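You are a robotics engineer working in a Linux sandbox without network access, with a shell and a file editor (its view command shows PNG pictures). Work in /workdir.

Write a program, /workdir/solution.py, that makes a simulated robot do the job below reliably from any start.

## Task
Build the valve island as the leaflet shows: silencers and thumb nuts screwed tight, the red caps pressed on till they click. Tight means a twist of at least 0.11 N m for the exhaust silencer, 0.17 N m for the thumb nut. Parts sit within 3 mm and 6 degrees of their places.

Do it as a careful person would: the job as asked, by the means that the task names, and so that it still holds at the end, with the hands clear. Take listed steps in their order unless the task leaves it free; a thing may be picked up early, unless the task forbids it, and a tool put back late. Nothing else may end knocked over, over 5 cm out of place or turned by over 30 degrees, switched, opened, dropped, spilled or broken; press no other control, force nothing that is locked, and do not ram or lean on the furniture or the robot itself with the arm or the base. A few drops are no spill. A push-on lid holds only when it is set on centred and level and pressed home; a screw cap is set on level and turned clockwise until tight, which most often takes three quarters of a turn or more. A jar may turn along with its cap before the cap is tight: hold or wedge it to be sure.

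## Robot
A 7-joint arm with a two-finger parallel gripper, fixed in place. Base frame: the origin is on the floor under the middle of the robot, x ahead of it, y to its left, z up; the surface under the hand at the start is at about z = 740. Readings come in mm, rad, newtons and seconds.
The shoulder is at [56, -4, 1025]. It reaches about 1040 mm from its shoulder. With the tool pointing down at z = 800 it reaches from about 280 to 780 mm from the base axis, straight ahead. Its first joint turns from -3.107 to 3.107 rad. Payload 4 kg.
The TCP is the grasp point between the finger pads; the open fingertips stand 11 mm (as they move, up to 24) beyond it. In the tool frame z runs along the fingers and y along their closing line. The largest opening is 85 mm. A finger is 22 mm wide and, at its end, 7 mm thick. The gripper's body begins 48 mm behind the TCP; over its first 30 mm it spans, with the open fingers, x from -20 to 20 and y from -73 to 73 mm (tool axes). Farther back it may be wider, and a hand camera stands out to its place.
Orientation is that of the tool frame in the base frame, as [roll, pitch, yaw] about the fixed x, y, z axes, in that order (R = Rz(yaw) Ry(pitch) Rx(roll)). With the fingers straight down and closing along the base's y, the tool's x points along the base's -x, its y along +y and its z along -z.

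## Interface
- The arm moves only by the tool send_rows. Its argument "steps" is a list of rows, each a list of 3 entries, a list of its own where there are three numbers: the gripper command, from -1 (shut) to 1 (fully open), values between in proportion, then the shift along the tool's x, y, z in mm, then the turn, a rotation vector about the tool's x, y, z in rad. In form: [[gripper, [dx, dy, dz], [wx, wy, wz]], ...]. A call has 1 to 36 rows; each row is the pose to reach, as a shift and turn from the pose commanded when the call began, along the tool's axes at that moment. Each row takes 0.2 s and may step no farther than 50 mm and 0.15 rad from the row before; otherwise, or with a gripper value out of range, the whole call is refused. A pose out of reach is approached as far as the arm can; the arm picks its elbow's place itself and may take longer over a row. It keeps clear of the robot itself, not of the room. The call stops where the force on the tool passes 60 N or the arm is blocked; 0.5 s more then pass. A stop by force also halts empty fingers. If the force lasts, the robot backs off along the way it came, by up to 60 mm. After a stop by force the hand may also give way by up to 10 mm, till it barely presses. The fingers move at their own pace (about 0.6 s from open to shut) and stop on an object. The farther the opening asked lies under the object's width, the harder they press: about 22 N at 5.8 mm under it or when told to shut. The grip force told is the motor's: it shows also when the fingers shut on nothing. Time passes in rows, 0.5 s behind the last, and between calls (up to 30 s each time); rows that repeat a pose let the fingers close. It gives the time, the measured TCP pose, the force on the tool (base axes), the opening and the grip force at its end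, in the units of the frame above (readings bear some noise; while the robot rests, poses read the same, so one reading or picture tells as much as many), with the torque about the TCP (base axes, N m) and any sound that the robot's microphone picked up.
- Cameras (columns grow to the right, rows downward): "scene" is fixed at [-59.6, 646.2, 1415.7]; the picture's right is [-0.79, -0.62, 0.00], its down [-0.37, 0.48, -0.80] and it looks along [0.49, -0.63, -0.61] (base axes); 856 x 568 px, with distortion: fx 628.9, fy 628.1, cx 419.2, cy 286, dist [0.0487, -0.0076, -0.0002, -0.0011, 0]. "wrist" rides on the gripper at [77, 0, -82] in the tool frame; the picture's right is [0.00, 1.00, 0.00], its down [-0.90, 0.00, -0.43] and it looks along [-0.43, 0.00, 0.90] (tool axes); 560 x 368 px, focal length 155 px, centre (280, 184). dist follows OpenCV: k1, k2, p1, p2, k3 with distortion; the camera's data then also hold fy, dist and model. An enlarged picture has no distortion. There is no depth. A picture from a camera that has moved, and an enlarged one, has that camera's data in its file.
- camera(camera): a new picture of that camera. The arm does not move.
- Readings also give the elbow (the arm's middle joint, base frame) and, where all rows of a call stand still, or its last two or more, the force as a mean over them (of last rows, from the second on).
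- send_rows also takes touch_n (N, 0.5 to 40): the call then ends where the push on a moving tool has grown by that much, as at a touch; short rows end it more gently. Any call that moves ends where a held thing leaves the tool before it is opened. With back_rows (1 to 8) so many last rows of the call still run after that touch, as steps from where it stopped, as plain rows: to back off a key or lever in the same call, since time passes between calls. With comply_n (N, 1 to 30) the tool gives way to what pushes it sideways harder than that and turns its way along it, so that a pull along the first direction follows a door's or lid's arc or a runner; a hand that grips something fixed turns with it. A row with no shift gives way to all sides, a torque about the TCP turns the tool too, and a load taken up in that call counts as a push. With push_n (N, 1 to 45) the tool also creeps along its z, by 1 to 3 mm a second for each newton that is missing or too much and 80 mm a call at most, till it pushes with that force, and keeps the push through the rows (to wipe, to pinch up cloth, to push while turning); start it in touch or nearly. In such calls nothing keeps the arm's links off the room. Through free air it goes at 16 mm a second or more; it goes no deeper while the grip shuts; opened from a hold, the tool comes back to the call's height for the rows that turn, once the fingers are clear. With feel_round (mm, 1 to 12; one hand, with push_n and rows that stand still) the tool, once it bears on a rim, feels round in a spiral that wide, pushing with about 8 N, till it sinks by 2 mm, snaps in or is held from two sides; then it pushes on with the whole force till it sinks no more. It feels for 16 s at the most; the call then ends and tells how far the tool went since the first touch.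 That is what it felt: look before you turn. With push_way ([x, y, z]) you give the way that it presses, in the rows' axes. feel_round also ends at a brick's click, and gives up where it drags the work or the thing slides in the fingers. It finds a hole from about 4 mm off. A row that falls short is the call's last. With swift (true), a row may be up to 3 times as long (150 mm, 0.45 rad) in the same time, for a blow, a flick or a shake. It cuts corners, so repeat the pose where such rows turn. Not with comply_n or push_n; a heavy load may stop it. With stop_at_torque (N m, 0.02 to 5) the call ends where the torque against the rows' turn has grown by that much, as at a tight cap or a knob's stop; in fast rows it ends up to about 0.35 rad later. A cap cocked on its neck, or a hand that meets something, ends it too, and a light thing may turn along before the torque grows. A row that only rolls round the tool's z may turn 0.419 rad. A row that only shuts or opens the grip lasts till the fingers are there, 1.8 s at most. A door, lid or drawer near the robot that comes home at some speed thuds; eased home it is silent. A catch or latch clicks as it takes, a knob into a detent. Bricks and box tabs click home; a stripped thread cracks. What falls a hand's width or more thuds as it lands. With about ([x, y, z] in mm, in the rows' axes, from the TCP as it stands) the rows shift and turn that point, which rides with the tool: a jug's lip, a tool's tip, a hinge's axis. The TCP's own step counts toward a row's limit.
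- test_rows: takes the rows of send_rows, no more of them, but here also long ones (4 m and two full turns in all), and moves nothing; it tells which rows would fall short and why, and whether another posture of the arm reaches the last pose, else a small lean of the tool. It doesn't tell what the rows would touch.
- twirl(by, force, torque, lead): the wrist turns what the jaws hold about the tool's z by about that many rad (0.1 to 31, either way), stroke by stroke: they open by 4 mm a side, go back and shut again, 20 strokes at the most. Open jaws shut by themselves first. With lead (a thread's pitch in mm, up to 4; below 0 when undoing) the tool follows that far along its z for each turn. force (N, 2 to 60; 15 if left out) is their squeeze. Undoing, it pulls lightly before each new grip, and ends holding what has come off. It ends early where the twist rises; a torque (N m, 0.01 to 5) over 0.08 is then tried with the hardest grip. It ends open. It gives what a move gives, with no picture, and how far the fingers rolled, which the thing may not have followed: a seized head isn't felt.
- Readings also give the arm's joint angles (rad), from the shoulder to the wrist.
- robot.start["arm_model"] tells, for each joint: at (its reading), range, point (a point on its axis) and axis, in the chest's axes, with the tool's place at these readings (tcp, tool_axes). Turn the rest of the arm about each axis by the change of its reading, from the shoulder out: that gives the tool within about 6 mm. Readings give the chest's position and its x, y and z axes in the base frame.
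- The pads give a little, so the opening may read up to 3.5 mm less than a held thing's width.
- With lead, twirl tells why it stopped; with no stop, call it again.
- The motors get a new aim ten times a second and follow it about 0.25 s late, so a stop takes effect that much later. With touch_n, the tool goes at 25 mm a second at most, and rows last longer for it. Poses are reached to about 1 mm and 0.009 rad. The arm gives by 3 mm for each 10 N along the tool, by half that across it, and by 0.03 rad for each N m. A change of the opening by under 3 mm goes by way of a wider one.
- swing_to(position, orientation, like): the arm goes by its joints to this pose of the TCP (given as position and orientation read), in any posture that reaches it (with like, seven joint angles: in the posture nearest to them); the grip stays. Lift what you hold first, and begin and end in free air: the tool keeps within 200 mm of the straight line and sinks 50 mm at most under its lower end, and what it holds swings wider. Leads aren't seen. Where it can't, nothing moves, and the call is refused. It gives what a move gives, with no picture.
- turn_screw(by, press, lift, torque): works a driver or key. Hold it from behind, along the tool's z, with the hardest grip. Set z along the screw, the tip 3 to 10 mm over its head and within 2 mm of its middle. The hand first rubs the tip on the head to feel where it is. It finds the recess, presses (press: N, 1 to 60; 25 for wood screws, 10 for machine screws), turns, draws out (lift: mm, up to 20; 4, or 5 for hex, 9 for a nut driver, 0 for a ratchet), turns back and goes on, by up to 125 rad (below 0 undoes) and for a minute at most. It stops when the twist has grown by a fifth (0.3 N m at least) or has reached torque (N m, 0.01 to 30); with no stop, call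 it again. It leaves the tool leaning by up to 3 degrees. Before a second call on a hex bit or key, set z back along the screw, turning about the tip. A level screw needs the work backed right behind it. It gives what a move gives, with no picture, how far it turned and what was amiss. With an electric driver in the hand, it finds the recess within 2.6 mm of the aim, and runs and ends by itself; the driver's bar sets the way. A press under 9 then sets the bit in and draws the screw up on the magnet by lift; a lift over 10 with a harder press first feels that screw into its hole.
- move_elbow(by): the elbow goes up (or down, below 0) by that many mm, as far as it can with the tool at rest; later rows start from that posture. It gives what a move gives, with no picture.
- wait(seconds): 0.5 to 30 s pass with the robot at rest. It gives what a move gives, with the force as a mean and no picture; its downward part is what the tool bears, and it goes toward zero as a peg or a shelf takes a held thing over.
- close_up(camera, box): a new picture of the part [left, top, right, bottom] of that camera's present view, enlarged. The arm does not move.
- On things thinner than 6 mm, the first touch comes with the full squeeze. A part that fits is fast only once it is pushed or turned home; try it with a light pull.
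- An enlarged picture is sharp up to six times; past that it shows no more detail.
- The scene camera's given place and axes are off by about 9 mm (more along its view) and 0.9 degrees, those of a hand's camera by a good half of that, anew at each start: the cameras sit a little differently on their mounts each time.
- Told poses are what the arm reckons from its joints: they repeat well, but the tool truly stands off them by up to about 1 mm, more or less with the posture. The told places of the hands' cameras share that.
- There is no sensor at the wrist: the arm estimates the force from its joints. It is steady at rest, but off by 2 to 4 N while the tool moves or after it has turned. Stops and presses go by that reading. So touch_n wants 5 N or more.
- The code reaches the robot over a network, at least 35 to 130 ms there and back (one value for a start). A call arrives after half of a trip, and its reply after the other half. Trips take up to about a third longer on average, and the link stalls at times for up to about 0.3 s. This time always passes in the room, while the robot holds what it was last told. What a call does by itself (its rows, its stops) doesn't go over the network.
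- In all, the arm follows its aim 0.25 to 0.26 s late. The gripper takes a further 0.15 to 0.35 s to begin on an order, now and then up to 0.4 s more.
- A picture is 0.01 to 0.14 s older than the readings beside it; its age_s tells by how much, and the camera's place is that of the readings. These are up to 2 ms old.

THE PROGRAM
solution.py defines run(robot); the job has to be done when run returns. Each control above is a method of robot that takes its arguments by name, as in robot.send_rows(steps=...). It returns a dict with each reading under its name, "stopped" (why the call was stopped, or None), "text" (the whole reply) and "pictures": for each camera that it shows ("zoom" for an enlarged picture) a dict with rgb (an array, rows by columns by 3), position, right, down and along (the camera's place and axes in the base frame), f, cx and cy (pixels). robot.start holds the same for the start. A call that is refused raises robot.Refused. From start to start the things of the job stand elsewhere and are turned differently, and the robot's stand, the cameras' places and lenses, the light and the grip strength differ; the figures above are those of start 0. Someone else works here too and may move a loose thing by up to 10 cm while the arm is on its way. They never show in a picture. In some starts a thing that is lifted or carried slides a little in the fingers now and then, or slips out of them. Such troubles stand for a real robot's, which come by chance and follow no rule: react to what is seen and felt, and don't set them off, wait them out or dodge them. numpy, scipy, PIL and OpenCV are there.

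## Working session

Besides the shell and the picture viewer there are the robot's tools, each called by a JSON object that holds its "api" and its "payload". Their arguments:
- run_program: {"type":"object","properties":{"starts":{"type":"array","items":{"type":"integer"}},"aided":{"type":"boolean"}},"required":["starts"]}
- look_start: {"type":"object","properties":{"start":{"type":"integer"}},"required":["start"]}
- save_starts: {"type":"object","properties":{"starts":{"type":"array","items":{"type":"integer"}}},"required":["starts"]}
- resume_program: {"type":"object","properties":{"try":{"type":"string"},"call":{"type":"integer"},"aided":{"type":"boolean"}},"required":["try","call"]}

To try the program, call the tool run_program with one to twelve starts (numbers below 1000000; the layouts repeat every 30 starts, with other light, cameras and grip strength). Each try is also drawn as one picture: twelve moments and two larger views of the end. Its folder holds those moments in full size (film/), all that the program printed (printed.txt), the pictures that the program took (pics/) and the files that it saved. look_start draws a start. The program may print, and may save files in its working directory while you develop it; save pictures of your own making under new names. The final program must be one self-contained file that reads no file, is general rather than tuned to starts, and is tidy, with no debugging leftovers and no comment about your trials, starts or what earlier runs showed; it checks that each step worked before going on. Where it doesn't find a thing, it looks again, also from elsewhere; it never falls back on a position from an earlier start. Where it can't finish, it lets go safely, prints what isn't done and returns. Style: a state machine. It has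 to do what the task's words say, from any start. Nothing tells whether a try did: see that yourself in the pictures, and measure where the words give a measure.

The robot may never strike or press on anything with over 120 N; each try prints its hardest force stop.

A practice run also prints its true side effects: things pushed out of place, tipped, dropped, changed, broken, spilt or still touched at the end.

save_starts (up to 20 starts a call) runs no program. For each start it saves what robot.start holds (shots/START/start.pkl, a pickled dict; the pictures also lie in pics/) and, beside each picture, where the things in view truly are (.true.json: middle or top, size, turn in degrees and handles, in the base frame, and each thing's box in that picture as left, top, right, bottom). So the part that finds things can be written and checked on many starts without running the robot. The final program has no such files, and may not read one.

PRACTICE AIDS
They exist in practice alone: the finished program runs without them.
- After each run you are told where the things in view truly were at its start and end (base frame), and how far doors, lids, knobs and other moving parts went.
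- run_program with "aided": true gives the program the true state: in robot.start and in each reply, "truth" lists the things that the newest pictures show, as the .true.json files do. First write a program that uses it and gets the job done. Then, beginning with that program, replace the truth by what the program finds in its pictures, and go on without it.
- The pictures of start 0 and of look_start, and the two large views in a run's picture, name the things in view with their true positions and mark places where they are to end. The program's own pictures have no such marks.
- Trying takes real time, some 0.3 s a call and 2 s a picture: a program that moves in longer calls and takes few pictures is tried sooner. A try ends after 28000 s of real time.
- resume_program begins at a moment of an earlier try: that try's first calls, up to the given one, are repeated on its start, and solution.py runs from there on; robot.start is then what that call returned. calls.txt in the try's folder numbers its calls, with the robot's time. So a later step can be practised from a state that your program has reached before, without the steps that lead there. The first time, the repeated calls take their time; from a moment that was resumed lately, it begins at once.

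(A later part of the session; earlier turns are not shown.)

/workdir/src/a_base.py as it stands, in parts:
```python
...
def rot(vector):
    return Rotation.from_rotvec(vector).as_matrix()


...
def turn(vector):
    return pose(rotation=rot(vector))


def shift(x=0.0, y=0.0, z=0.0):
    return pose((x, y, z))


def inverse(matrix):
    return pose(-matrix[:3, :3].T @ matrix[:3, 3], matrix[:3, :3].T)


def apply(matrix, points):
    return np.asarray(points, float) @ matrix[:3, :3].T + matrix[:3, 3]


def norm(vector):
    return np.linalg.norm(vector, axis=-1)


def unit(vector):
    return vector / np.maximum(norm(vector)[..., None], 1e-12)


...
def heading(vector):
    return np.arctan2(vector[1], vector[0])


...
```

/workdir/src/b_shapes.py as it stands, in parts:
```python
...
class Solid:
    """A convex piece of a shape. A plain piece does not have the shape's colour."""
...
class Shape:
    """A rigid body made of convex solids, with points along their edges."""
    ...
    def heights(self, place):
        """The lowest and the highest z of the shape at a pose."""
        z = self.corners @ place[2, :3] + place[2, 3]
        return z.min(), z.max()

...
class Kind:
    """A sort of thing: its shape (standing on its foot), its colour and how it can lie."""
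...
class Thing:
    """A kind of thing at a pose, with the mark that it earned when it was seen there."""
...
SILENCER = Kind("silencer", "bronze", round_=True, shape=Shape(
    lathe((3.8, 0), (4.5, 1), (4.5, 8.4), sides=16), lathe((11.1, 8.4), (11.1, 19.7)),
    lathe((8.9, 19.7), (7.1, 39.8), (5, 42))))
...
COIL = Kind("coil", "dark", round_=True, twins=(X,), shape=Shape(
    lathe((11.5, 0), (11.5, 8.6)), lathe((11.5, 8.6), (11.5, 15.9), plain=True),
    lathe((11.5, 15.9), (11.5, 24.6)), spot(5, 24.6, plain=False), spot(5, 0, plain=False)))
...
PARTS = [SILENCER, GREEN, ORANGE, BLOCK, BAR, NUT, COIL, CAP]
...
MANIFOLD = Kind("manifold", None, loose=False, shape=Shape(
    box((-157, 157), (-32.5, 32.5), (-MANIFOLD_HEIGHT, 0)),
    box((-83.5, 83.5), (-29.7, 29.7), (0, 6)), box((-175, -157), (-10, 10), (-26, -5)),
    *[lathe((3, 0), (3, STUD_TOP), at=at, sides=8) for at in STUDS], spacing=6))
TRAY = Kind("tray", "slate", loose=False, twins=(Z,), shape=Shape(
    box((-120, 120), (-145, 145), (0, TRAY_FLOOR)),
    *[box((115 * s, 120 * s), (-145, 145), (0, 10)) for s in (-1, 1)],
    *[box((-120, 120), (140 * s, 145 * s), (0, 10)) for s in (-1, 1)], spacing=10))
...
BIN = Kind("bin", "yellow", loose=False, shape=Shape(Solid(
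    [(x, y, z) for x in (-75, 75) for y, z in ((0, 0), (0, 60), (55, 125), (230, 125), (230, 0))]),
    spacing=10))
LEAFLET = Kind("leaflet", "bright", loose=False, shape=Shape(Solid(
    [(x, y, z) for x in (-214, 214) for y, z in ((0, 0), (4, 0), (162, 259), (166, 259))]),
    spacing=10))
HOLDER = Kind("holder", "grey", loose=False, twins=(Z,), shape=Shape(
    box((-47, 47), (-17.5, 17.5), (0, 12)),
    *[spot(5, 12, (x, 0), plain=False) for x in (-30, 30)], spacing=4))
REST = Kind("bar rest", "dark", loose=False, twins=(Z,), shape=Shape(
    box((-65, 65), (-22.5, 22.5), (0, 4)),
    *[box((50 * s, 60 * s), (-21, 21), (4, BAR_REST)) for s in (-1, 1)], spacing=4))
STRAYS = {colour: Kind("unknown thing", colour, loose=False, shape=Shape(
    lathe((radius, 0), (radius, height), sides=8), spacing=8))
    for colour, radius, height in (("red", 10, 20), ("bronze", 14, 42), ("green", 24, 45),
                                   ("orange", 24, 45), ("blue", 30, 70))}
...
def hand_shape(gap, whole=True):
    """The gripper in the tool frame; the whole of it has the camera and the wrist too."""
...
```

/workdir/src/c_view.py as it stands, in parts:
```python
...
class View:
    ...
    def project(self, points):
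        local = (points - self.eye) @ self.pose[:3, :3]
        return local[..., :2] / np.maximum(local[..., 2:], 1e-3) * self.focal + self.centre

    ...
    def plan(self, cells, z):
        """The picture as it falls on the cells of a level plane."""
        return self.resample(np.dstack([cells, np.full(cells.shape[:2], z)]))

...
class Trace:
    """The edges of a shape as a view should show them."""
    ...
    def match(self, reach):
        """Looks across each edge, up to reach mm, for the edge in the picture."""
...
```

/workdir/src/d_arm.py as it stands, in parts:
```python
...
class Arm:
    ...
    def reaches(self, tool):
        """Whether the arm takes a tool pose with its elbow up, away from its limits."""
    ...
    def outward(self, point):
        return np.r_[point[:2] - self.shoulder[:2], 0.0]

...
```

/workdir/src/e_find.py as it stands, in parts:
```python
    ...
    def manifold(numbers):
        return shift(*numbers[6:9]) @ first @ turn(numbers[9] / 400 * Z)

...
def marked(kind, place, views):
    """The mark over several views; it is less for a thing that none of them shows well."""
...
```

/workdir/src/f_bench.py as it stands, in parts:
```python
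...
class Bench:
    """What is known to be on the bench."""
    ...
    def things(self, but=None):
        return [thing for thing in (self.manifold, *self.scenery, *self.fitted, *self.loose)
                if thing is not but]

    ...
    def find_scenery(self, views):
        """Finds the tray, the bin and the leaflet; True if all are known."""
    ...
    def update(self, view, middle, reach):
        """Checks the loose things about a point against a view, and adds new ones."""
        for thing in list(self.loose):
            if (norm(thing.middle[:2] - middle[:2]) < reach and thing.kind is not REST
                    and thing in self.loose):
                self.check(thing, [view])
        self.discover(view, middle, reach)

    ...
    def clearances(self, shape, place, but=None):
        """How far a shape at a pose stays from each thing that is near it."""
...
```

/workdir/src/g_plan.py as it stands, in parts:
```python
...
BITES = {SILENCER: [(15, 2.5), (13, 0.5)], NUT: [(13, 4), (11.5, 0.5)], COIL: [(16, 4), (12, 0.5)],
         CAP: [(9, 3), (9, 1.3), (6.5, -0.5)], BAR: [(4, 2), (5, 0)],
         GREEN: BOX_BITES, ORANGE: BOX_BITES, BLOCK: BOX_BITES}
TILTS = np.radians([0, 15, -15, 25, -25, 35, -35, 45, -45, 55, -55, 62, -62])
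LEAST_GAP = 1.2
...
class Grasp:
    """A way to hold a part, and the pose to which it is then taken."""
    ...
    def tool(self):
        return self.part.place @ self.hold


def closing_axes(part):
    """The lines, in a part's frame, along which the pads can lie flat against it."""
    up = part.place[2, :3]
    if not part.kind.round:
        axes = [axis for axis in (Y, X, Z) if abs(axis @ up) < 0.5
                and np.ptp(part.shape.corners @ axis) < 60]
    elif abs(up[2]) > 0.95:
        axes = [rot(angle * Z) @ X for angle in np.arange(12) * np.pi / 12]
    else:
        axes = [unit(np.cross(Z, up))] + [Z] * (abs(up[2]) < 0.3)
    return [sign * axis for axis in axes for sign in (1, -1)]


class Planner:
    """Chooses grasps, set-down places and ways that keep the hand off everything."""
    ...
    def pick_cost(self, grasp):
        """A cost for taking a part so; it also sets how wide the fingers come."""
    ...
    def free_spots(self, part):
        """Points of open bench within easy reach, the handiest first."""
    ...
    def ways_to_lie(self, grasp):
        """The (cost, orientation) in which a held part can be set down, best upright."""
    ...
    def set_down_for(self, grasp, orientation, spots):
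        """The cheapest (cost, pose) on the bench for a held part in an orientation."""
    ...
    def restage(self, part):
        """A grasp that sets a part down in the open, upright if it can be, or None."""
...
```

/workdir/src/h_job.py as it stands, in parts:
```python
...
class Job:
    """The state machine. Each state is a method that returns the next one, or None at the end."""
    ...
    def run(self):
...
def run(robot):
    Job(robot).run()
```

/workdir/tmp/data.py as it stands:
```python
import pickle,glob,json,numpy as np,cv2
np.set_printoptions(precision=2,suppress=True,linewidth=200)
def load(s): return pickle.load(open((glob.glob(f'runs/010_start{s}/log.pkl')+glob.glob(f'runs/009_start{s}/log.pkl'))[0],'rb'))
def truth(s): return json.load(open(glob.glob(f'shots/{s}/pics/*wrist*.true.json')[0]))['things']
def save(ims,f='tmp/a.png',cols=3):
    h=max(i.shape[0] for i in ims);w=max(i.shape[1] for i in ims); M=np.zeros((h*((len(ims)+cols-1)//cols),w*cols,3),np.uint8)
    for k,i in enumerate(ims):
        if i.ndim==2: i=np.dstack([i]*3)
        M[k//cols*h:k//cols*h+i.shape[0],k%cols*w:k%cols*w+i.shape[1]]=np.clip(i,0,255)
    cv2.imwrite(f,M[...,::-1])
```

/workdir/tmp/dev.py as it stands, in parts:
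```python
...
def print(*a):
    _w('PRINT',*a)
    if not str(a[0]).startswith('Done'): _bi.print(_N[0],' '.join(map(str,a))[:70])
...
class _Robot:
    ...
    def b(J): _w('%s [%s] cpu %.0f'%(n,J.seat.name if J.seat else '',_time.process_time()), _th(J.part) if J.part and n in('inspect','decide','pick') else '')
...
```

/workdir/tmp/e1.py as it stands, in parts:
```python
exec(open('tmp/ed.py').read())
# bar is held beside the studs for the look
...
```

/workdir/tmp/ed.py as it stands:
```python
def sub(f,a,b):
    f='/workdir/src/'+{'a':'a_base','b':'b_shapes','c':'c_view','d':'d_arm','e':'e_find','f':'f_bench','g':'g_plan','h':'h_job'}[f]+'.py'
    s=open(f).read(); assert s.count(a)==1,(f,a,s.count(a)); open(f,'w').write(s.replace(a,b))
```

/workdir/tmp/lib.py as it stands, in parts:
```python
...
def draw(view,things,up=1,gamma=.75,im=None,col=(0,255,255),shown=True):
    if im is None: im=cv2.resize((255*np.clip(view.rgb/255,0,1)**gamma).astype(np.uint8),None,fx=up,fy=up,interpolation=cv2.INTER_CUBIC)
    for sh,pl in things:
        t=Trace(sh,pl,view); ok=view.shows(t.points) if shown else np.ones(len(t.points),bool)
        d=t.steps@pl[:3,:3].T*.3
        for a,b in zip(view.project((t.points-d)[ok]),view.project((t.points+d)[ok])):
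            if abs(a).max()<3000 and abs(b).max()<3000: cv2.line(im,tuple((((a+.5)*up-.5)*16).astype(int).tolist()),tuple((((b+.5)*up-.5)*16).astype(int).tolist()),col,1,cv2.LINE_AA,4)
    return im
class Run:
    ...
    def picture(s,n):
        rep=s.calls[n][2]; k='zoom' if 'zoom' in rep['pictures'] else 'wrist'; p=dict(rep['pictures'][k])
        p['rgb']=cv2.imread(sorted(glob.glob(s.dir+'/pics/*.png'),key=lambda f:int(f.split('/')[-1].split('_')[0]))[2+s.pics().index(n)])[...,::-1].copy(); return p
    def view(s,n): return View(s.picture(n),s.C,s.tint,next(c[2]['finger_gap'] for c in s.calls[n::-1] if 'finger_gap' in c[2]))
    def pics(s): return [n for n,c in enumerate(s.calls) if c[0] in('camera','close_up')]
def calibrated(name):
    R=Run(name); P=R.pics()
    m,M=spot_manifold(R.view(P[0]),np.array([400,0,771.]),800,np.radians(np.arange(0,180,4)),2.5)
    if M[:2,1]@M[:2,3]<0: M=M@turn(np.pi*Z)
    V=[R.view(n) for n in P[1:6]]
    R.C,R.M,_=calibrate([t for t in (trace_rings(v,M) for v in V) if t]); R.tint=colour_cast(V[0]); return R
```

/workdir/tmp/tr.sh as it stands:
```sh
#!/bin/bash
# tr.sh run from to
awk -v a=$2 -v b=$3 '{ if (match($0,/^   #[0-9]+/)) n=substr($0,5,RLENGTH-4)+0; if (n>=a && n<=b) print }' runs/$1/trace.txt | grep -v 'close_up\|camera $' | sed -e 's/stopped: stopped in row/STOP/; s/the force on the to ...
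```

```bash
cd /workdir; sed -i 's/the force on the tool changed\.\*\/touch/the force on the tool changed by as much as was aske\/touch/' tmp/tr.sh; tmp/tr.sh 012_start0 66 90; grep -h "heard" runs/012_*/trace.txt | sed 's/.*heard/heard/' | sort | uniq -c; python3 - <<'EOF'
exec(open('tmp/lib.py').read())
R=Run('012_start2'); print(R.calls[172][2]['text'][:900]); print(R.calls[172][2]['joint angles'], R.calls[170][2]['joint angles'])
R=Run('012_start4'); print(R.calls[277][2]['text'][:700]); print(R.calls[479][2]['text'][:700])
EOF
```

```text
   #67 t191 21  [-140.3,7.6,84.6] gap 33.4 F [-1.2,-0.6,0.5] j3 -0.40 j7 1.03
   #68 t192 2  [-139.6,8.0,85.5] gap 33.4 F [-1.6,-1.4,1.0] j3 -0.48 j7 1.26
   #69 t193 move_ 0 {'by': 200} [-139.8,7.8,84.6] gap 33.4 F [-0.7,-1.2,0.9] j3 -0.33 j7 1.36
  SEATED silencer 2 0.84 [0.06,-0.64,0.47] tilt 0.2
PRINT Done: tighten the silencer in port 1
search [silencer in port 2] cpu 35 
   #71 t196 14  [-505.0,-137.8,177.9] gap 33.4 F [1.0,-1.5,-1.4] j3 0.08 j7 -1.20
search [silencer in port 2] cpu 36 
   #74 t201 16  [-482.6,75.4,177.3] gap 33.4 F [-1.5,-0.9,-1.1] j3 -0.40 j7 1.07
   #75 t202 move_ 0 {'by': 200} [-482.3,75.7,178.1] gap 33.4 F [-2.8,-1.0,-0.9] j3 -0.18 j7 1.16
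search [silencer in port 2] cpu 37 
   #78 t208 19  [-491.3,210.0,173.6] gap 33.4 F [-0.9,-0.9,-0.8] j3 0.32 j7 -1.17
search [silencer in port 2] cpu 38 
   #81 t214 18  [-280.9,-116.1,178.9] gap 33.4 F [-1.3,-0.4,0.7] j3 -0.24 j7 1.19
search [silencer in port 2] cpu 42 
   #84 t222 19  [-314.0,57.0,178.2] gap 33.4 F [-1.0,-0.4,-0.3] j3 0.35 j7 -1.07
search [silencer in port 2] cpu 45 
   #87 t229 17  [-281.5,258.2,177.8] gap 33.4 F [-0.6,-0.1,1.4] j3 -0.14 j7 1.20
search [silencer in port 2] cpu 47 
   #90 t236 20  [-118.1,-126.0,178.7] gap 33.4 F [1.0,-0.8,1.0] j3 0.37 j7 -1.23
      3 heard: snap
clock: 425.9
position: [163.0, 321.9, 840.4]
orientation: [2.745, -0.955, 0.773]
contact_force: [-0.5, 1.1, 2.3]
moment: [-0.42, 0.84, -0.01]
finger_gap: 52.1
finger_force: 28.3
joint angles: [2.819, 1.101, 1.045, 2.419, 0.525, 0.211, -2.0]
elbow: [-295.0, 128.0, 1210.1]
out of reach, approached as far as the arm can: row 23 (row 23: the arm would meet the robot's body; short by 7.0 mm and 0.052 rad)
joints allow a turn about the tool's z of: [2.269, 0.0]
chest position: [-0.1, 0.0, 1024.9]
chest axes: [[1.0, 0.0, 0.0], [0.0, 1.0, 0.0], [0.0, 0.0, 1.0]]
[2.819, 1.101, 1.045, 2.419, 0.525, 0.211, -2.0] [1.813, 1.244, -0.145, 0.709, 0.433, 1.529, 0.667]
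clock: 686.8
position: [780.2, 311.8, 828.0]
orientation: [3.138, -0.265, 0.52]
contact_force: [0.3, 2.0, -1.2]
moment: [-0.25, 0.12, 0.17]
finger_gap: 38.0
finger_force: 0.0
joint angles: [0.412, 1.206, 0.073, 0.517, -0.105, 1.155, 0.154]
elbow: [423.0, 151.7, 1175.0]
joints allow a turn about the tool's z of: [3.316, -2.967]
chest position: [-0.2, 0.1, 1024.9]
chest axes: [[1.0, 0.0, 0.0001], [0.0, 1.0, 0.0], [-0.0001, 0.0, 1.0]]
clock: 1150.1
position: [368.6, 378.4, 853.7]
orientation: [-3.138, -0.003, 0.777]
contact_force: [-0.8, -2.1, -0.6]
moment: [0.23, 0.11, -0.03]
finger_gap: 16.8
finger_force: 22.4
joint angles: [0.862, 0.628, -0.03, 1.642, 0.017, 0.867, -0.122]
elbow: [225.0, 184.1, 1364.9]
joints allow a turn about the tool's z of: [3.84, -4.014]
chest position: [-0.1, 0.1, 1024.9]
chest axes: [[1.0, 0.0, 0.0], [0.0, 1.0, 0.0], [0.0, 0.0, 1.0]]
heard: snap
stopped in row 8: the force on the tool changed by as much as was asked; the commanded pose now lies on the row's line, as far along as the tool got
```

```bash
cd /workdir; grep -h "GAUGE" runs/012_*/trace.txt | python3 -c "
import sys,re,numpy as np,collections
D=collections.defaultdict(list)
for l in sys.stdin:
    m=re.match(r'\s*GAUGE (.*) (\[.*\]) (\S+) mark (\S+)',l); D[m[1]].append(eval(m[2])+[float(m[3]),float(m[4])])
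np.set_printoptions(precision=2,suppress=True,linewidth=150)
for k,v in D.items():
    v=np.array(v); print(k,len(v),'med',np.median(v,0),'sd',v.std(0),'minmark',v[:,4].min()); 
    for r in v[(abs(v[:,2])>1.6)|(v[:,3]>.04)][:8]: print('    ',r)
"; grep -h "SEAT " runs/012_*/trace.txt | python3 -c "
import sys,re,numpy as np,collections
D=collections.defaultdict(list)
for l in sys.stdin:
    m=re.match(r'\s*SEAT (.*) (\[.*\])',l); D[m[1]].append(eval(m[2]))
np.set_printoptions(precision=2,suppress=True,linewidth=150)
for k,v in D.items():
    v=np.array(v); print('SEAT',k,len(v),'med',np.median(v,0),'sd',v.std(0),'max',abs(v).max(0))
"; for k in silencer valve block bar nut coil; do echo -n "$k: "; grep -h "HEIGHT.*$k" runs/012_*/trace.txt | uniq | sed 's/ off.*//; s/.* //' | tr '\n' ' '; echo; done; grep -c feel_round runs/012_*/trace.txt | tr '\n' ' '
```

```text
silencer 15 med [-0.1  -0.01  0.09  0.    0.92] sd [0.08 0.02 0.1  0.   0.03] minmark 0.83
green valve 21 med [-0.18 -0.01  0.22  0.01  0.81] sd [0.5  0.06 0.96 0.01 0.05] minmark 0.75
     [-1.68 -0.13 -3.86  0.01  0.81]
orange valve 11 med [-0.32  0.01  1.    0.01  0.89] sd [0.37 0.11 1.54 0.   0.04] minmark 0.76
     [-0.41  0.01  5.8   0.01  0.9 ]
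blanking block 4 med [ 0.42  0.08 -0.41  0.01  0.66] sd [0.27 0.08 0.34 0.   0.07] minmark 0.54
clamp bar 5 med [ 0.   -0.05  0.2   0.    0.94] sd [0.04 0.08 0.16 0.   0.01] minmark 0.92
thumb nut 11 med [-0.2   0.    0.16  0.01  0.89] sd [0.22 0.03 0.32 0.01 0.08] minmark 0.69
coil 16 med [-0.07 -0.01  0.13  0.    0.87] sd [0.52 0.06 1.46 0.17 0.07] minmark 0.7
     [-1.94  0.12 -3.11  0.52  0.82]
     [ 0.78 -0.19  4.94  0.54  0.86]
red cap 48 med [-0.27  0.    0.34  0.    0.77] sd [0.15 0.03 0.2  0.   0.06] minmark 0.67
SEAT silencer 13 med [-0.13 -0.06] sd [0.18 0.45] max [0.46 0.8 ]
SEAT green valve 11 med [0.   0.28] sd [0.34 0.33] max [0.61 0.62]
SEAT orange valve 9 med [-0.06  0.14] sd [0.38 0.24] max [0.91 0.54]
SEAT blanking block 4 med [-0.15 -0.01] sd [0.28 0.27] max [0.44 0.4 ]
SEAT clamp bar 4 med [0.11 0.16] sd [0.27 0.28] max [0.48 0.63]
SEAT thumb nut 8 med [-0.01  0.57] sd [0.26 0.52] max [0.52 1.35]
SEAT coil 12 med [-0.12 -0.79] sd [0.5  0.62] max [1.08 1.27]
SEAT red cap 3 med [-0.35 -0.74] sd [0.51 0.74] max [0.69 1.61]
silencer: 2.9 3.6 3.2 3.6 3.1 3.3 3.7 3.7 6.2 3.1 3.3 3.5 5.9 
valve: 0.5 -0.0 -1.2 -0.9 -0.4 -0.0 -1.5 -0.2 -1.1 -1.2 1.1 -0.5 1.8 -0.2 1.8 0.3 -0.3 1.3 -0.2 4.3 1.0 
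block: 0.7 -0.1 0.8 -0.0 
bar: -0.0 -0.5 -0.2 -0.7 
nut: 5.9 5.6 6.0 5.6 6.1 5.4 5.6 5.4 
coil: -0.2 -0.0 -0.1 -0.3 -0.0 -0.2 -0.6 -0.8 33.8 -0.4 -0.2 -0.3 -0.3 
runs/012_start0/trace.txt:0 runs/012_start1/trace.txt:0 runs/012_start2/trace.txt:0 runs/012_start3/trace.txt:0 runs/012_start4/trace.txt:0 runs/012_start5/trace.txt:1 runs/012_start6/trace.txt:0 runs/012_start7/trace.txt:1 
```

```bash
cd /workdir; grep BENCH runs/012_start0/trace.txt | cut -c1-900; tmp/tr.sh 012_start0 34 50 120; echo; tmp/tr.sh 012_start6 389 389; grep BENCH runs/012_start6/trace.txt | cut -c1-900; grep -h "CAL" runs/012_*/trace.txt
```

```text
  BENCH [465.8, -112.3, 770.3] tray 0.80 [-319.0, 15.0, -31.0]; bin 0.52 [-483.0, 236.0, -31.0]; leaflet 0.46 [60.0, 232.0, -31.0]; bar rest 1.00 [297.0, 44.0, -31.0]; blanking block 0.79 [385.0, -72.0, -31.0]; clamp bar 0.90 [297.0, 44.0, -15.0]; coil 0.85 [-127.0, 117.0, -31.0]; coil 0.86 [-244.0, 118.0, -27.0]; coil 0.83 [-522.0, 86.0, -31.0]; coil 0.86 [-495.0, -140.0, -31.0]; green valve 0.82 [-177.0, -179.0, -31.0]; green valve 0.67 [-294.0, 68.0, -27.0]; holder 0.83 [266.0, -80.0, -31.0]; orange valve 0.91 [-106.0, -109.0, -31.0]; orange valve 0.62 [-321.0, -52.0, -27.0]; red cap 0.93 [-317.0, 147.0, -27.0]; red cap 0.97 [-251.0, 294.0, -31.0]; red cap 0.84 [-362.0, 144.0, -27.0]; red cap 0.89 [-496.0, 162.0, -31.0]; silencer 0.85 [129.0, 154.0, -31.0]; silencer 0.83 [-29.0, -115.0, -31.0]; thumb nut 0.93 [503.0, 18.0, -31.0]; thumb nut 0.82 [110.0, -168.0, -31.0]; unknown thing 0
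  BENCH [465.8,-112.3,770.3] tray 0.80 [-319.0,15.0,-31.0]; bin 0.52 [-483.0,236.0,-31.0]; leaflet 0.46 [60.0,232.0,-31.
inspect [silencer in port 1] cpu 31 silencer 0.83 [-29.0,-115.0,-31.0]
   #35 t67 13  [-38.4,-148.3,119.0] gap 85.1 F [3.8,0.1,-1.9] j3 0.21 j7 0.07
decide [silencer in port 1] cpu 32 silencer 0.81 [-28.0,-115.0,-31.0]
  GRASP final True open 35 tilt 0 goal [-140.0,8.0,-8.0] up 1.0
pick [silencer in port 1] cpu 32 silencer 0.81 [-28.0,-115.0,-31.0]
   #37 t70 2  [-27.9,-115.5,59.7] gap 35.7 F [3.6,0.3,-2.5] j3 0.21 j7 0.20
inspect [silencer in port 1] cpu 33 silencer 0.85 [129.0,154.0,-31.0]
   #39 t73 9  [116.0,122.8,119.3] gap 35.7 F [3.5,-0.4,-2.3] j3 0.26 j7 0.14
decide [silencer in port 1] cpu 34 silencer 0.80 [130.0,154.0,-31.0]
  GRASP final True open 35 tilt 0 goal [-140.0,8.0,-8.0] up 1.0
pick [silencer in port 1] cpu 34 silencer 0.80 [130.0,154.0,-31.0]
   #41 t75 4  [130.1,153.2,60.8] gap 35.7 F [2.6,0.6,-3.2] j3 0.27 j7 0.04
   #43 t76 1  [129.5,153.8,52.7] gap 35.7 F [3.2,-0.3,-2.2] j3 0.27 j7 0.04
   #44 t79 10 {'touch_n': 7} [129.5,154.0,5.6] gap 35.7 F [-0.2,0.1,-0.2] j3 0.26 j7 0.05
grip [silencer in port 1] cpu 34 
   #46 t80 1  [129.6,154.0,5.8] gap 21.7 F [-0.3,-0.0,-0.2] j3 0.26 j7 0.05
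  SEEMING silencer [-0.43,-0.1,0.5] hold [0.22,-0.13,36.65]
carry [silencer in port 1] cpu 34 
   #48 t84 15  [-141.0,8.3,66.8] gap 21.7 F [0.2,-0.2,-0.8] j3 0.08 j7 0.25
  GAUGE silencer [-0.15,-0.06,0.13] 0.002 mark 0.92
  SEAT silencer [-0.09,-0.55]
insert [silencer in port 1] cpu 34 
   #50 t85 2  [-139.9,8.0,51.0] gap 21.7 F [0.8,0.3,-1.0] j3 0.07 j7 0.25

   #389 t1034 14  [-319.6,191.2,91.4] gap 37.5 F [-0.8,-1.1,-1.0] j3 -0.13 j7 -0.07
  BENCH [480.4, 249.4, 770.6] tray 0.82 [-321.0, -35.0, -31.0]; bin 0.50 [-477.0, 236.0, -31.0]; leaflet 0.54 [-85.0, 197.0, -31.0]; bar rest 1.00 [270.0, 95.0, -31.0]; blanking block 0.91 [242.0, 3.0, -31.0]; clamp bar 0.90 [270.0, 95.0, -15.0]; coil 0.86 [-504.0, 123.0, -31.0]; coil 0.86 [-510.0, -100.0, -31.0]; coil 0.69 [-382.0, -209.0, -31.0]; coil 0.88 [-339.0, 258.0, -31.0]; green valve 0.87 [-83.0, -102.0, -31.0]; green valve(L) 0.79 [-474.0, 6.0, -21.0]; holder 0.83 [267.0, -79.0, -31.0]; orange valve 0.89 [-91.0, -187.0, -31.0]; orange valve 0.82 [-407.0, -81.0, -27.0]; red cap 0.85 [-63.0, 89.0, -31.0]; red cap 0.88 [-101.0, 146.0, -31.0]; red cap 0.90 [-327.0, -17.0, -27.0]; red cap 0.86 [-415.0, 164.0, -31.0]; silencer 0.83 [229.0, 181.0, -31.0]; silencer 0.87 [120.0, 118.0, -31.0]; thumb nut 0.91 [456.0, 57.0, -31.0]; thumb nut 0.84 [143.0, -109.0, -31.0]; unknown thing 0.0
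  CAL 5 [2.8, 0.8, -9.2] [-0.001, 0.004, 0.009] misfit 0.30
  CAL 5 [-0.8, 4.0, 2.7] [-0.0, 0.006, 0.0] misfit 0.23
  CAL 5 [0.6, 2.1, -1.4] [-0.004, -0.011, 0.002] misfit 0.51
  CAL 4 [-0.9, 0.8, 15.5] [0.013, -0.006, 0.001] misfit 0.21
  CAL 5 [1.4, -1.4, -3.2] [-0.001, -0.006, 0.001] misfit 0.23
  CAL 5 [3.9, 4.1, -2.2] [0.008, -0.004, 0.006] misfit 0.55
  CAL 4 [-0.2, 3.6, 11.9] [0.008, 0.001, -0.003] misfit 0.17
  CAL 5 [-2.3, -2.9, -6.9] [0.019, -0.0, -0.002] misfit 0.23
```

```bash
cd /workdir; cat >> tmp/lib.py <<'EOF'
KINDS={k.name+str(k.colour):k for k in [*PARTS,MANIFOLD,TRAY,BIN,LEAFLET,HOLDER,REST,*STRAYS.values()]}
class Stop(BaseException): pass
class Fake:
    Refused=KeyError
    def __init__(s,R,stop): s.R,s.n,s.stop=R,0,stop; s.start=dict(R.calls[0][2]); s.start['pictures']={'wrist':dict(s.start['pictures']['wrist'],rgb=np.zeros((368,560,3)))}
    def __getattr__(s,name):
        def call(**k):
            s.n+=1
            if s.n>s.stop: raise Stop
            c=s.R.calls[s.n]; assert c[0]==name,(s.n,c[0],name); rep=dict(c[2])
            if name in('camera','close_up'): rep['pictures']={'zoom' if name=='close_up' else 'wrist':s.R.picture(s.n)}
            return rep
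        return call
def snap(J):
    t=lambda x:(x.kind.name+str(x.kind.colour),x.place,x.mark); b=J.bench
    return dict(frame=b.frame,manifold=b.manifold.place,scenery=[t(x) for x in b.scenery],fitted=[t(x) for x in b.fitted],loose=[t(x) for x in b.loose],
      arm={k:v for k,v in vars(J.arm).items() if k not in('robot','reply')},part=J.part and t(J.part),seat=J.seat and J.seats.index(J.seat),
      grasp=J.grasp and {k:v for k,v in vars(J.grasp).items() if k!='part'},held=bool(J.held))
def restore(R,S):
    J=Job(Fake(R,0)); vars(J.arm).update(S['arm']); J.bench=b=Bench(S['frame']); b.manifold.place=S['manifold']; T=lambda x:Thing(KINDS[x[0]],x[1],x[2])
    b.scenery,b.fitted,b.loose=([T(x) for x in S[k]] for k in('scenery','fitted','loose')); J.plan=Planner(J.arm,b)
    if S['part']: p=T(S['part']); J.part=next((x for x in b.loose if norm(x.middle-p.middle)<.1),p)
    if S['seat'] is not None: J.seat=J.seats[S['seat']]
    if S['grasp']: J.grasp=Grasp(J.part,Y,-Z,(1,1)); vars(J.grasp).update(S['grasp']); J.held=J.grasp if S['held'] else None
    R.C,R.tint=J.arm.correction,J.arm.tint
    return J
def replay(name,n):
    R=Run(name); J=Job(Fake(R,n))
    try: J.run()
    except Stop: pass
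    except Exception as e: print('EXC',e)
    pickle.dump(snap(J),open(f'tmp/snap_{name}_{n}.pkl','wb'))
def at(name,n):
    R=Run(name); f=f'tmp/snap_{name}_{n}.pkl'
    if glob.glob(f): return R,restore(R,pickle.load(open(f,'rb')))
    S=pickle.load(open(R.dir+'/snaps.pkl','rb')); return R,restore(R,S[max(k for k in S if k<=n)])
def loc(J,P): return inverse(J.bench.frame)@P
EOF
for a in "012_start6 390" "012_start2 173" "012_start0 98" "012_start3 48" "012_start2 164"; do set -- $a; python3 -c "
exec(open('tmp/lib.py').read()); replay('$1',$2)" | tail -1 & done; wait; python3 - <<'EOF'
exec(open('tmp/lib.py').read())
R,J=at('012_start6',390); v=R.view(390); v2=R.view(33)
save([draw(v,[(t.shape,t.place) for t in J.bench.things()],1),draw(v2,[(t.shape,t.place) for t in J.bench.things()],1)],cols=2)
print(loc(J,J.part.place)[:3,3],norm(J.arm.outward(J.part.middle)))
for t in J.bench.scenery: print(t.kind.name,loc(J,t.place)[:3,3],np.degrees(heading(loc(J,t.place)[:,0])))
EOF
```

```text
EXC (68, 'move_elbow', 'send_rows')
EXC (68, 'move_elbow', 'send_rows')
EXC can't multiply sequence by non-int of type 'numpy.bool'
EXC can't multiply sequence by non-int of type 'numpy.bool'
decide: no way to take the coil
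[-339.25  257.95  -31.  ] 763.9982306268413
tray [-321.02  -34.98  -31.  ] 2.736037639114374
bin [-477.47  236.19  -31.  ] 0.05618361850023761
leaflet [-85.36 196.58 -31.  ] 6.391762939397058
```

View /workdir/tmp/a.png

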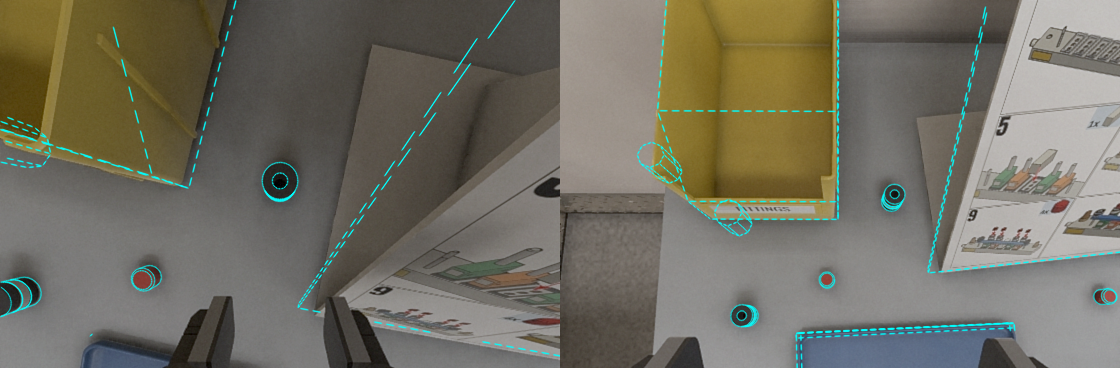

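```bash
cd /workdir; cat > tmp/t3.py <<'EOF'
exec(open('tmp/lib.py').read())
from multiprocessing import Pool
def mk(w,ty,tz,th): return Kind("leaflet",None,loose=False,shape=Shape(Solid([(x,y,z) for x in(-w,w) for y,z in((0,0),(th,0),(ty,tz),(ty+th,tz))]),spacing=10))
def job(s):
    R=calibrated(f'012_start{s}'); P=[n for n in R.pics() if R.calls[n][0]=='camera'][1:7]; V=[R.view(n) for n in P]
    b=Bench(R.M); b.find_scenery(V); L=[t for t in b.scenery if t.kind is LEAFLET][0]
    out=[]; pl=L.place; p=np.array([214,162,259,4.])
    for reach in (8,5,3,2,1.5):
        K=mk(*p); T=[Trace(K.shape,pl,v).match(reach) for v in V]
        def f(q):
            P2=pl@shift(q[0],q[1])@turn(q[2]/200*Z); r=[]
            for t in T:
                l=t.local.copy(); u=l[:,2]/p[2]; l[:,0]*=1+q[3]/p[0]; l[:,1]+=u*q[4]; l[:,2]+=u*q[5]
                r.append(t.found*np.sum((t.view.project(apply(P2,l))-t.targets)*t.normals,1)/t.slack)
            return np.concatenate(r+[q/10])
        q=least_squares(f,np.zeros(6),loss='cauchy').x; pl=pl@shift(q[0],q[1])@turn(q[2]/200*Z); p[:3]+=q[3:]
    return s,p,(inverse(L.place)@pl)[:2,3],marked(mk(*p),pl,V),marked(mk(214,162,259,4),L.place,V)
for r in Pool(4).map(job,range(8)): print(*r)
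EOF
nproc; python3 tmp/t3.py
```

```text
2
0 [209.95 154.63 265.33   4.  ] [-3.93  0.01] 0.6704780460598957 0.5480432508239358
1 [209.97 145.83 260.16   4.  ] [-5.86  1.83] 0.8772131800338839 0.4903696953881424
2 [209.98 148.19 262.5    4.  ] [2.53 0.17] 0.651454301642891 0.48079628163797244
3 [210.82 157.48 263.76   4.  ] [-1.3  -0.02] 0.7169619316827758 0.6232732920619318
4 [210.02 138.63 256.24   4.  ] [-4.57  3.66] 0.7183948018037729 0.3730618887411587
5 [210.58 153.37 264.86   4.  ] [0.44 0.15] 0.6570555667846905 0.44049133312402744
6 [210.   154.22 264.46   4.  ] [4.9  0.41] 0.7122731292483108 0.5313875084053261
7 [209.8  153.23 264.15   4.  ] [1.04 0.02] 0.7809818621889254 0.5627061062699458
```

```bash
cd /workdir; cat > tmp/e2.py <<'EOF'
exec(open('tmp/ed.py').read())
sub('b','for x in (-214, 214) for y, z in ((0, 0), (4, 0), (162, 259), (166, 259))]','for x in (-210, 210) for y, z in ((0, 0), (4, 0), (153, 264), (157, 264))]')
sub('g','[Z] * (abs(up[2]) < 0.3)','[Z] * int(abs(up[2]) < 0.3)')
sub('g','TILTS = np.radians([0, 15, -15, 25, -25, 35, -35, 45, -45, 55, -55, 62, -62])','TILTS = np.radians([0] + [s * tilt for tilt in (7, 15, 25, 35, 45, 55, 62) for s in (1, -1)])')
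EOF
python3 tmp/e2.py; python3 - <<'EOF'
exec(open('tmp/lib.py').read())
R,J=at('012_start6',390); b=J.bench
P=[n for n in R.pics() if R.calls[n][0]=='camera'][1:7]; b.scenery=[]; b.find_scenery([R.view(n) for n in P])
for t in b.scenery: print(t.kind.name,'%.2f'%t.mark,loc(J,t.place)[:3,3],np.degrees(heading(loc(J,t.place)[:,0])))
part=J.part; out=[]
for axis,tilt in product(closing_axes(part),TILTS):
    g=Grasp(part,axis,rot(tilt*axis)@-Z,BITES[COIL][0])
    if J.arm.reaches(g.tool):
        out.append((b.clearances(hand_shape(30),g.tool,but=part).min(),np.degrees(tilt),np.degrees(heading(loc(J,g.tool)[:,0])),loc(J,g.tool)[:3,2],J.arm.reaches(g.tool@shift(z=-60))))
out.sort(key=lambda o:-o[0])
for o in out[:8]: print(o)
t=time.time(); g=J.plan.restage(part); print(g and loc(J,g.tool)[:3,2],time.time()-t)
for nm,n in(('012_start0',98),('012_start3',48)):
    R,J=at(nm,n); t=time.time(); g=J.plan.restage(J.part); print(nm,g and (loc(J,g.tool)[:3,2],loc(J,g.goal)[:3,2:].T,loc(J,g.goal@g.hold)[:3,2],g.opening,g.hold[:3,1]),time.time()-t)
EOF
```

```text
tray 0.82 [-321.02  -34.98  -31.  ] 2.736037639114374
bin 0.50 [-477.47  236.19  -31.  ] 0.05618361850023761
leaflet 0.70 [-75.05 193.23 -31.  ] 6.716172907916824
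(np.float64(-2.0288225159226103), np.float64(62.0), np.float64(75.13743360611016), array([ 0.23,  0.85, -0.47]), True)
(np.float64(-2.5694621348324347), np.float64(14.999999999999998), np.float64(105.13743360611018), array([-0.07,  0.25, -0.97]), True)
(np.float64(-3.6244045359846417), np.float64(55.0), np.float64(75.13743360611015), array([ 0.21,  0.79, -0.57]), True)
(np.float64(-5.2077977943718565), np.float64(14.999999999999998), np.float64(90.13743360611016), array([-0.  ,  0.26, -0.97]), True)
(np.float64(-5.576744582787555), np.float64(-55.0), np.float64(-104.86256639388985), array([ 0.21,  0.79, -0.57]), True)
(np.float64(-6.031985584235446), np.float64(-45.0), np.float64(-104.86256639388985), array([ 0.18,  0.68, -0.71]), True)
(np.float64(-6.031985584235446), np.float64(45.0), np.float64(75.13743360611015), array([ 0.18,  0.68, -0.71]), True)
(np.float64(-6.449286005660795), np.float64(-62.0), np.float64(-104.86256639388985), array([ 0.23,  0.85, -0.47]), True)
None 0.666480302810669
012_start0 (array([-0.03, -0.12, -0.99]), array([[  -0.23,   -0.95,   -0.19],
       [  14.92, -105.  ,  -16.35]]), array([-0.03, -0.12, -0.99]), np.float64(35.073069381807954), array([ 0.13, -0.99, -0.  ])) 0.047594308853149414
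012_start3 (array([-0.41,  0.08, -0.91]), array([[  -0.19,    0.96,   -0.19],
       [  74.02, -110.21,  -16.35]]), array([-0.08,  0.41, -0.91]), np.float64(35.073069381807954), array([-0.13,  0.99,  0.  ])) 0.1884171962738037
```

```bash
cd /workdir; python3 - <<'EOF'
exec(open('tmp/lib.py').read())
R,J=at('012_start0',98); part=J.part; pl=J.plan; spots=pl.free_spots(part); print(loc(J,part.place),len(spots))
for axis,tilt,(k,bite) in product(closing_axes(part),TILTS,enumerate(BITES[part.kind])):
    down=-part.place[2,:3]; approach=rot(tilt*axis)@unit(down-axis*(down@axis))
    if abs(axis[2])>.9 or abs(tilt)<.5: continue
    g=Grasp(part,axis,approach,bite)
    for cost,lie in pl.ways_to_lie(g):
        if lie[2,2]>.9: print(axis,'%.0f'%np.degrees(tilt),k,J.arm.reaches(g.tool),'pick %.1f'%pl.pick_cost(g),'low %.1f'%(hand_shape(22).heights(g.tool)[0]-J.bench.level),'lie %.2f'%cost,pl.set_down_for(g,lie,spots)[0])
for r in SILENCER.rests: print(r[2])
print(J.arm.limits.T, J.arm.hand)
EOF
```

```text
[[   0.08   -0.97   -0.23  -45.17]
 [  -0.22    0.21   -0.95 -186.84]
 [   0.97    0.13   -0.19  -16.35]
 [   0.      0.      0.      1.  ]] 55
[-0.13  0.99  0.  ] -45 0 False pick inf low 2.2 lie 0.98 0.0
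[-0.13  0.99  0.  ] -45 0 False pick inf low 2.2 lie 0.98 0.0
[-0.13  0.99  0.  ] -45 1 False pick inf low 4.0 lie 0.98 0.0
[-0.13  0.99  0.  ] -45 1 False pick inf low 4.0 lie 0.98 0.0
[-0.13  0.99  0.  ] -55 0 False pick inf low -7.2 lie 0.81 0.0
[-0.13  0.99  0.  ] -55 0 False pick inf low -7.2 lie 0.81 0.0
[-0.13  0.99  0.  ] -55 1 False pick inf low -5.7 lie 0.81 0.0
[-0.13  0.99  0.  ] -55 1 False pick inf low -5.7 lie 0.81 0.0
[-0.13  0.99  0.  ] -62 0 False pick inf low -24.4 lie 0.68 0.0
[-0.13  0.99  0.  ] -62 0 False pick inf low -24.4 lie 0.68 0.0
[-0.13  0.99  0.  ] -62 1 False pick inf low -23.0 lie 0.68 0.0
[-0.13  0.99  0.  ] -62 1 False pick inf low -23.0 lie 0.68 0.0
[ 0.13 -0.99 -0.  ] 45 0 False pick inf low 2.2 lie 0.98 inf
[ 0.13 -0.99 -0.  ] 45 0 False pick inf low 2.2 lie 0.98 inf
[ 0.13 -0.99 -0.  ] 45 1 False pick inf low 4.0 lie 0.98 inf
[ 0.13 -0.99 -0.  ] 45 1 False pick inf low 4.0 lie 0.98 inf
[ 0.13 -0.99 -0.  ] 55 0 False pick inf low 1.3 lie 0.81 0.0
[ 0.13 -0.99 -0.  ] 55 0 False pick inf low 1.3 lie 0.81 0.0
[ 0.13 -0.99 -0.  ] 55 1 False pick inf low 2.8 lie 0.81 0.0
[ 0.13 -0.99 -0.  ] 55 1 False pick inf low 2.8 lie 0.81 0.0
[ 0.13 -0.99 -0.  ] 62 0 False pick inf low 0.9 lie 0.68 0.0
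[ 0.13 -0.99 -0.  ] 62 0 False pick inf low 0.9 lie 0.68 0.0
[ 0.13 -0.99 -0.  ] 62 1 False pick inf low 2.2 lie 0.68 0.0
[ 0.13 -0.99 -0.  ] 62 1 False pick inf low 2.2 lie 0.68 0.0
[0. 0. 1. 0.]
[ 0.97  0.13 -0.19 14.65]
[ 0. -0. -1. 42.]
[[-3.05 -2.2  -3.05  0.03 -3.05 -2.04 -3.05]
 [ 3.05  2.2   3.05  2.53  3.05  2.04  3.05]] 309.50016155084637
```

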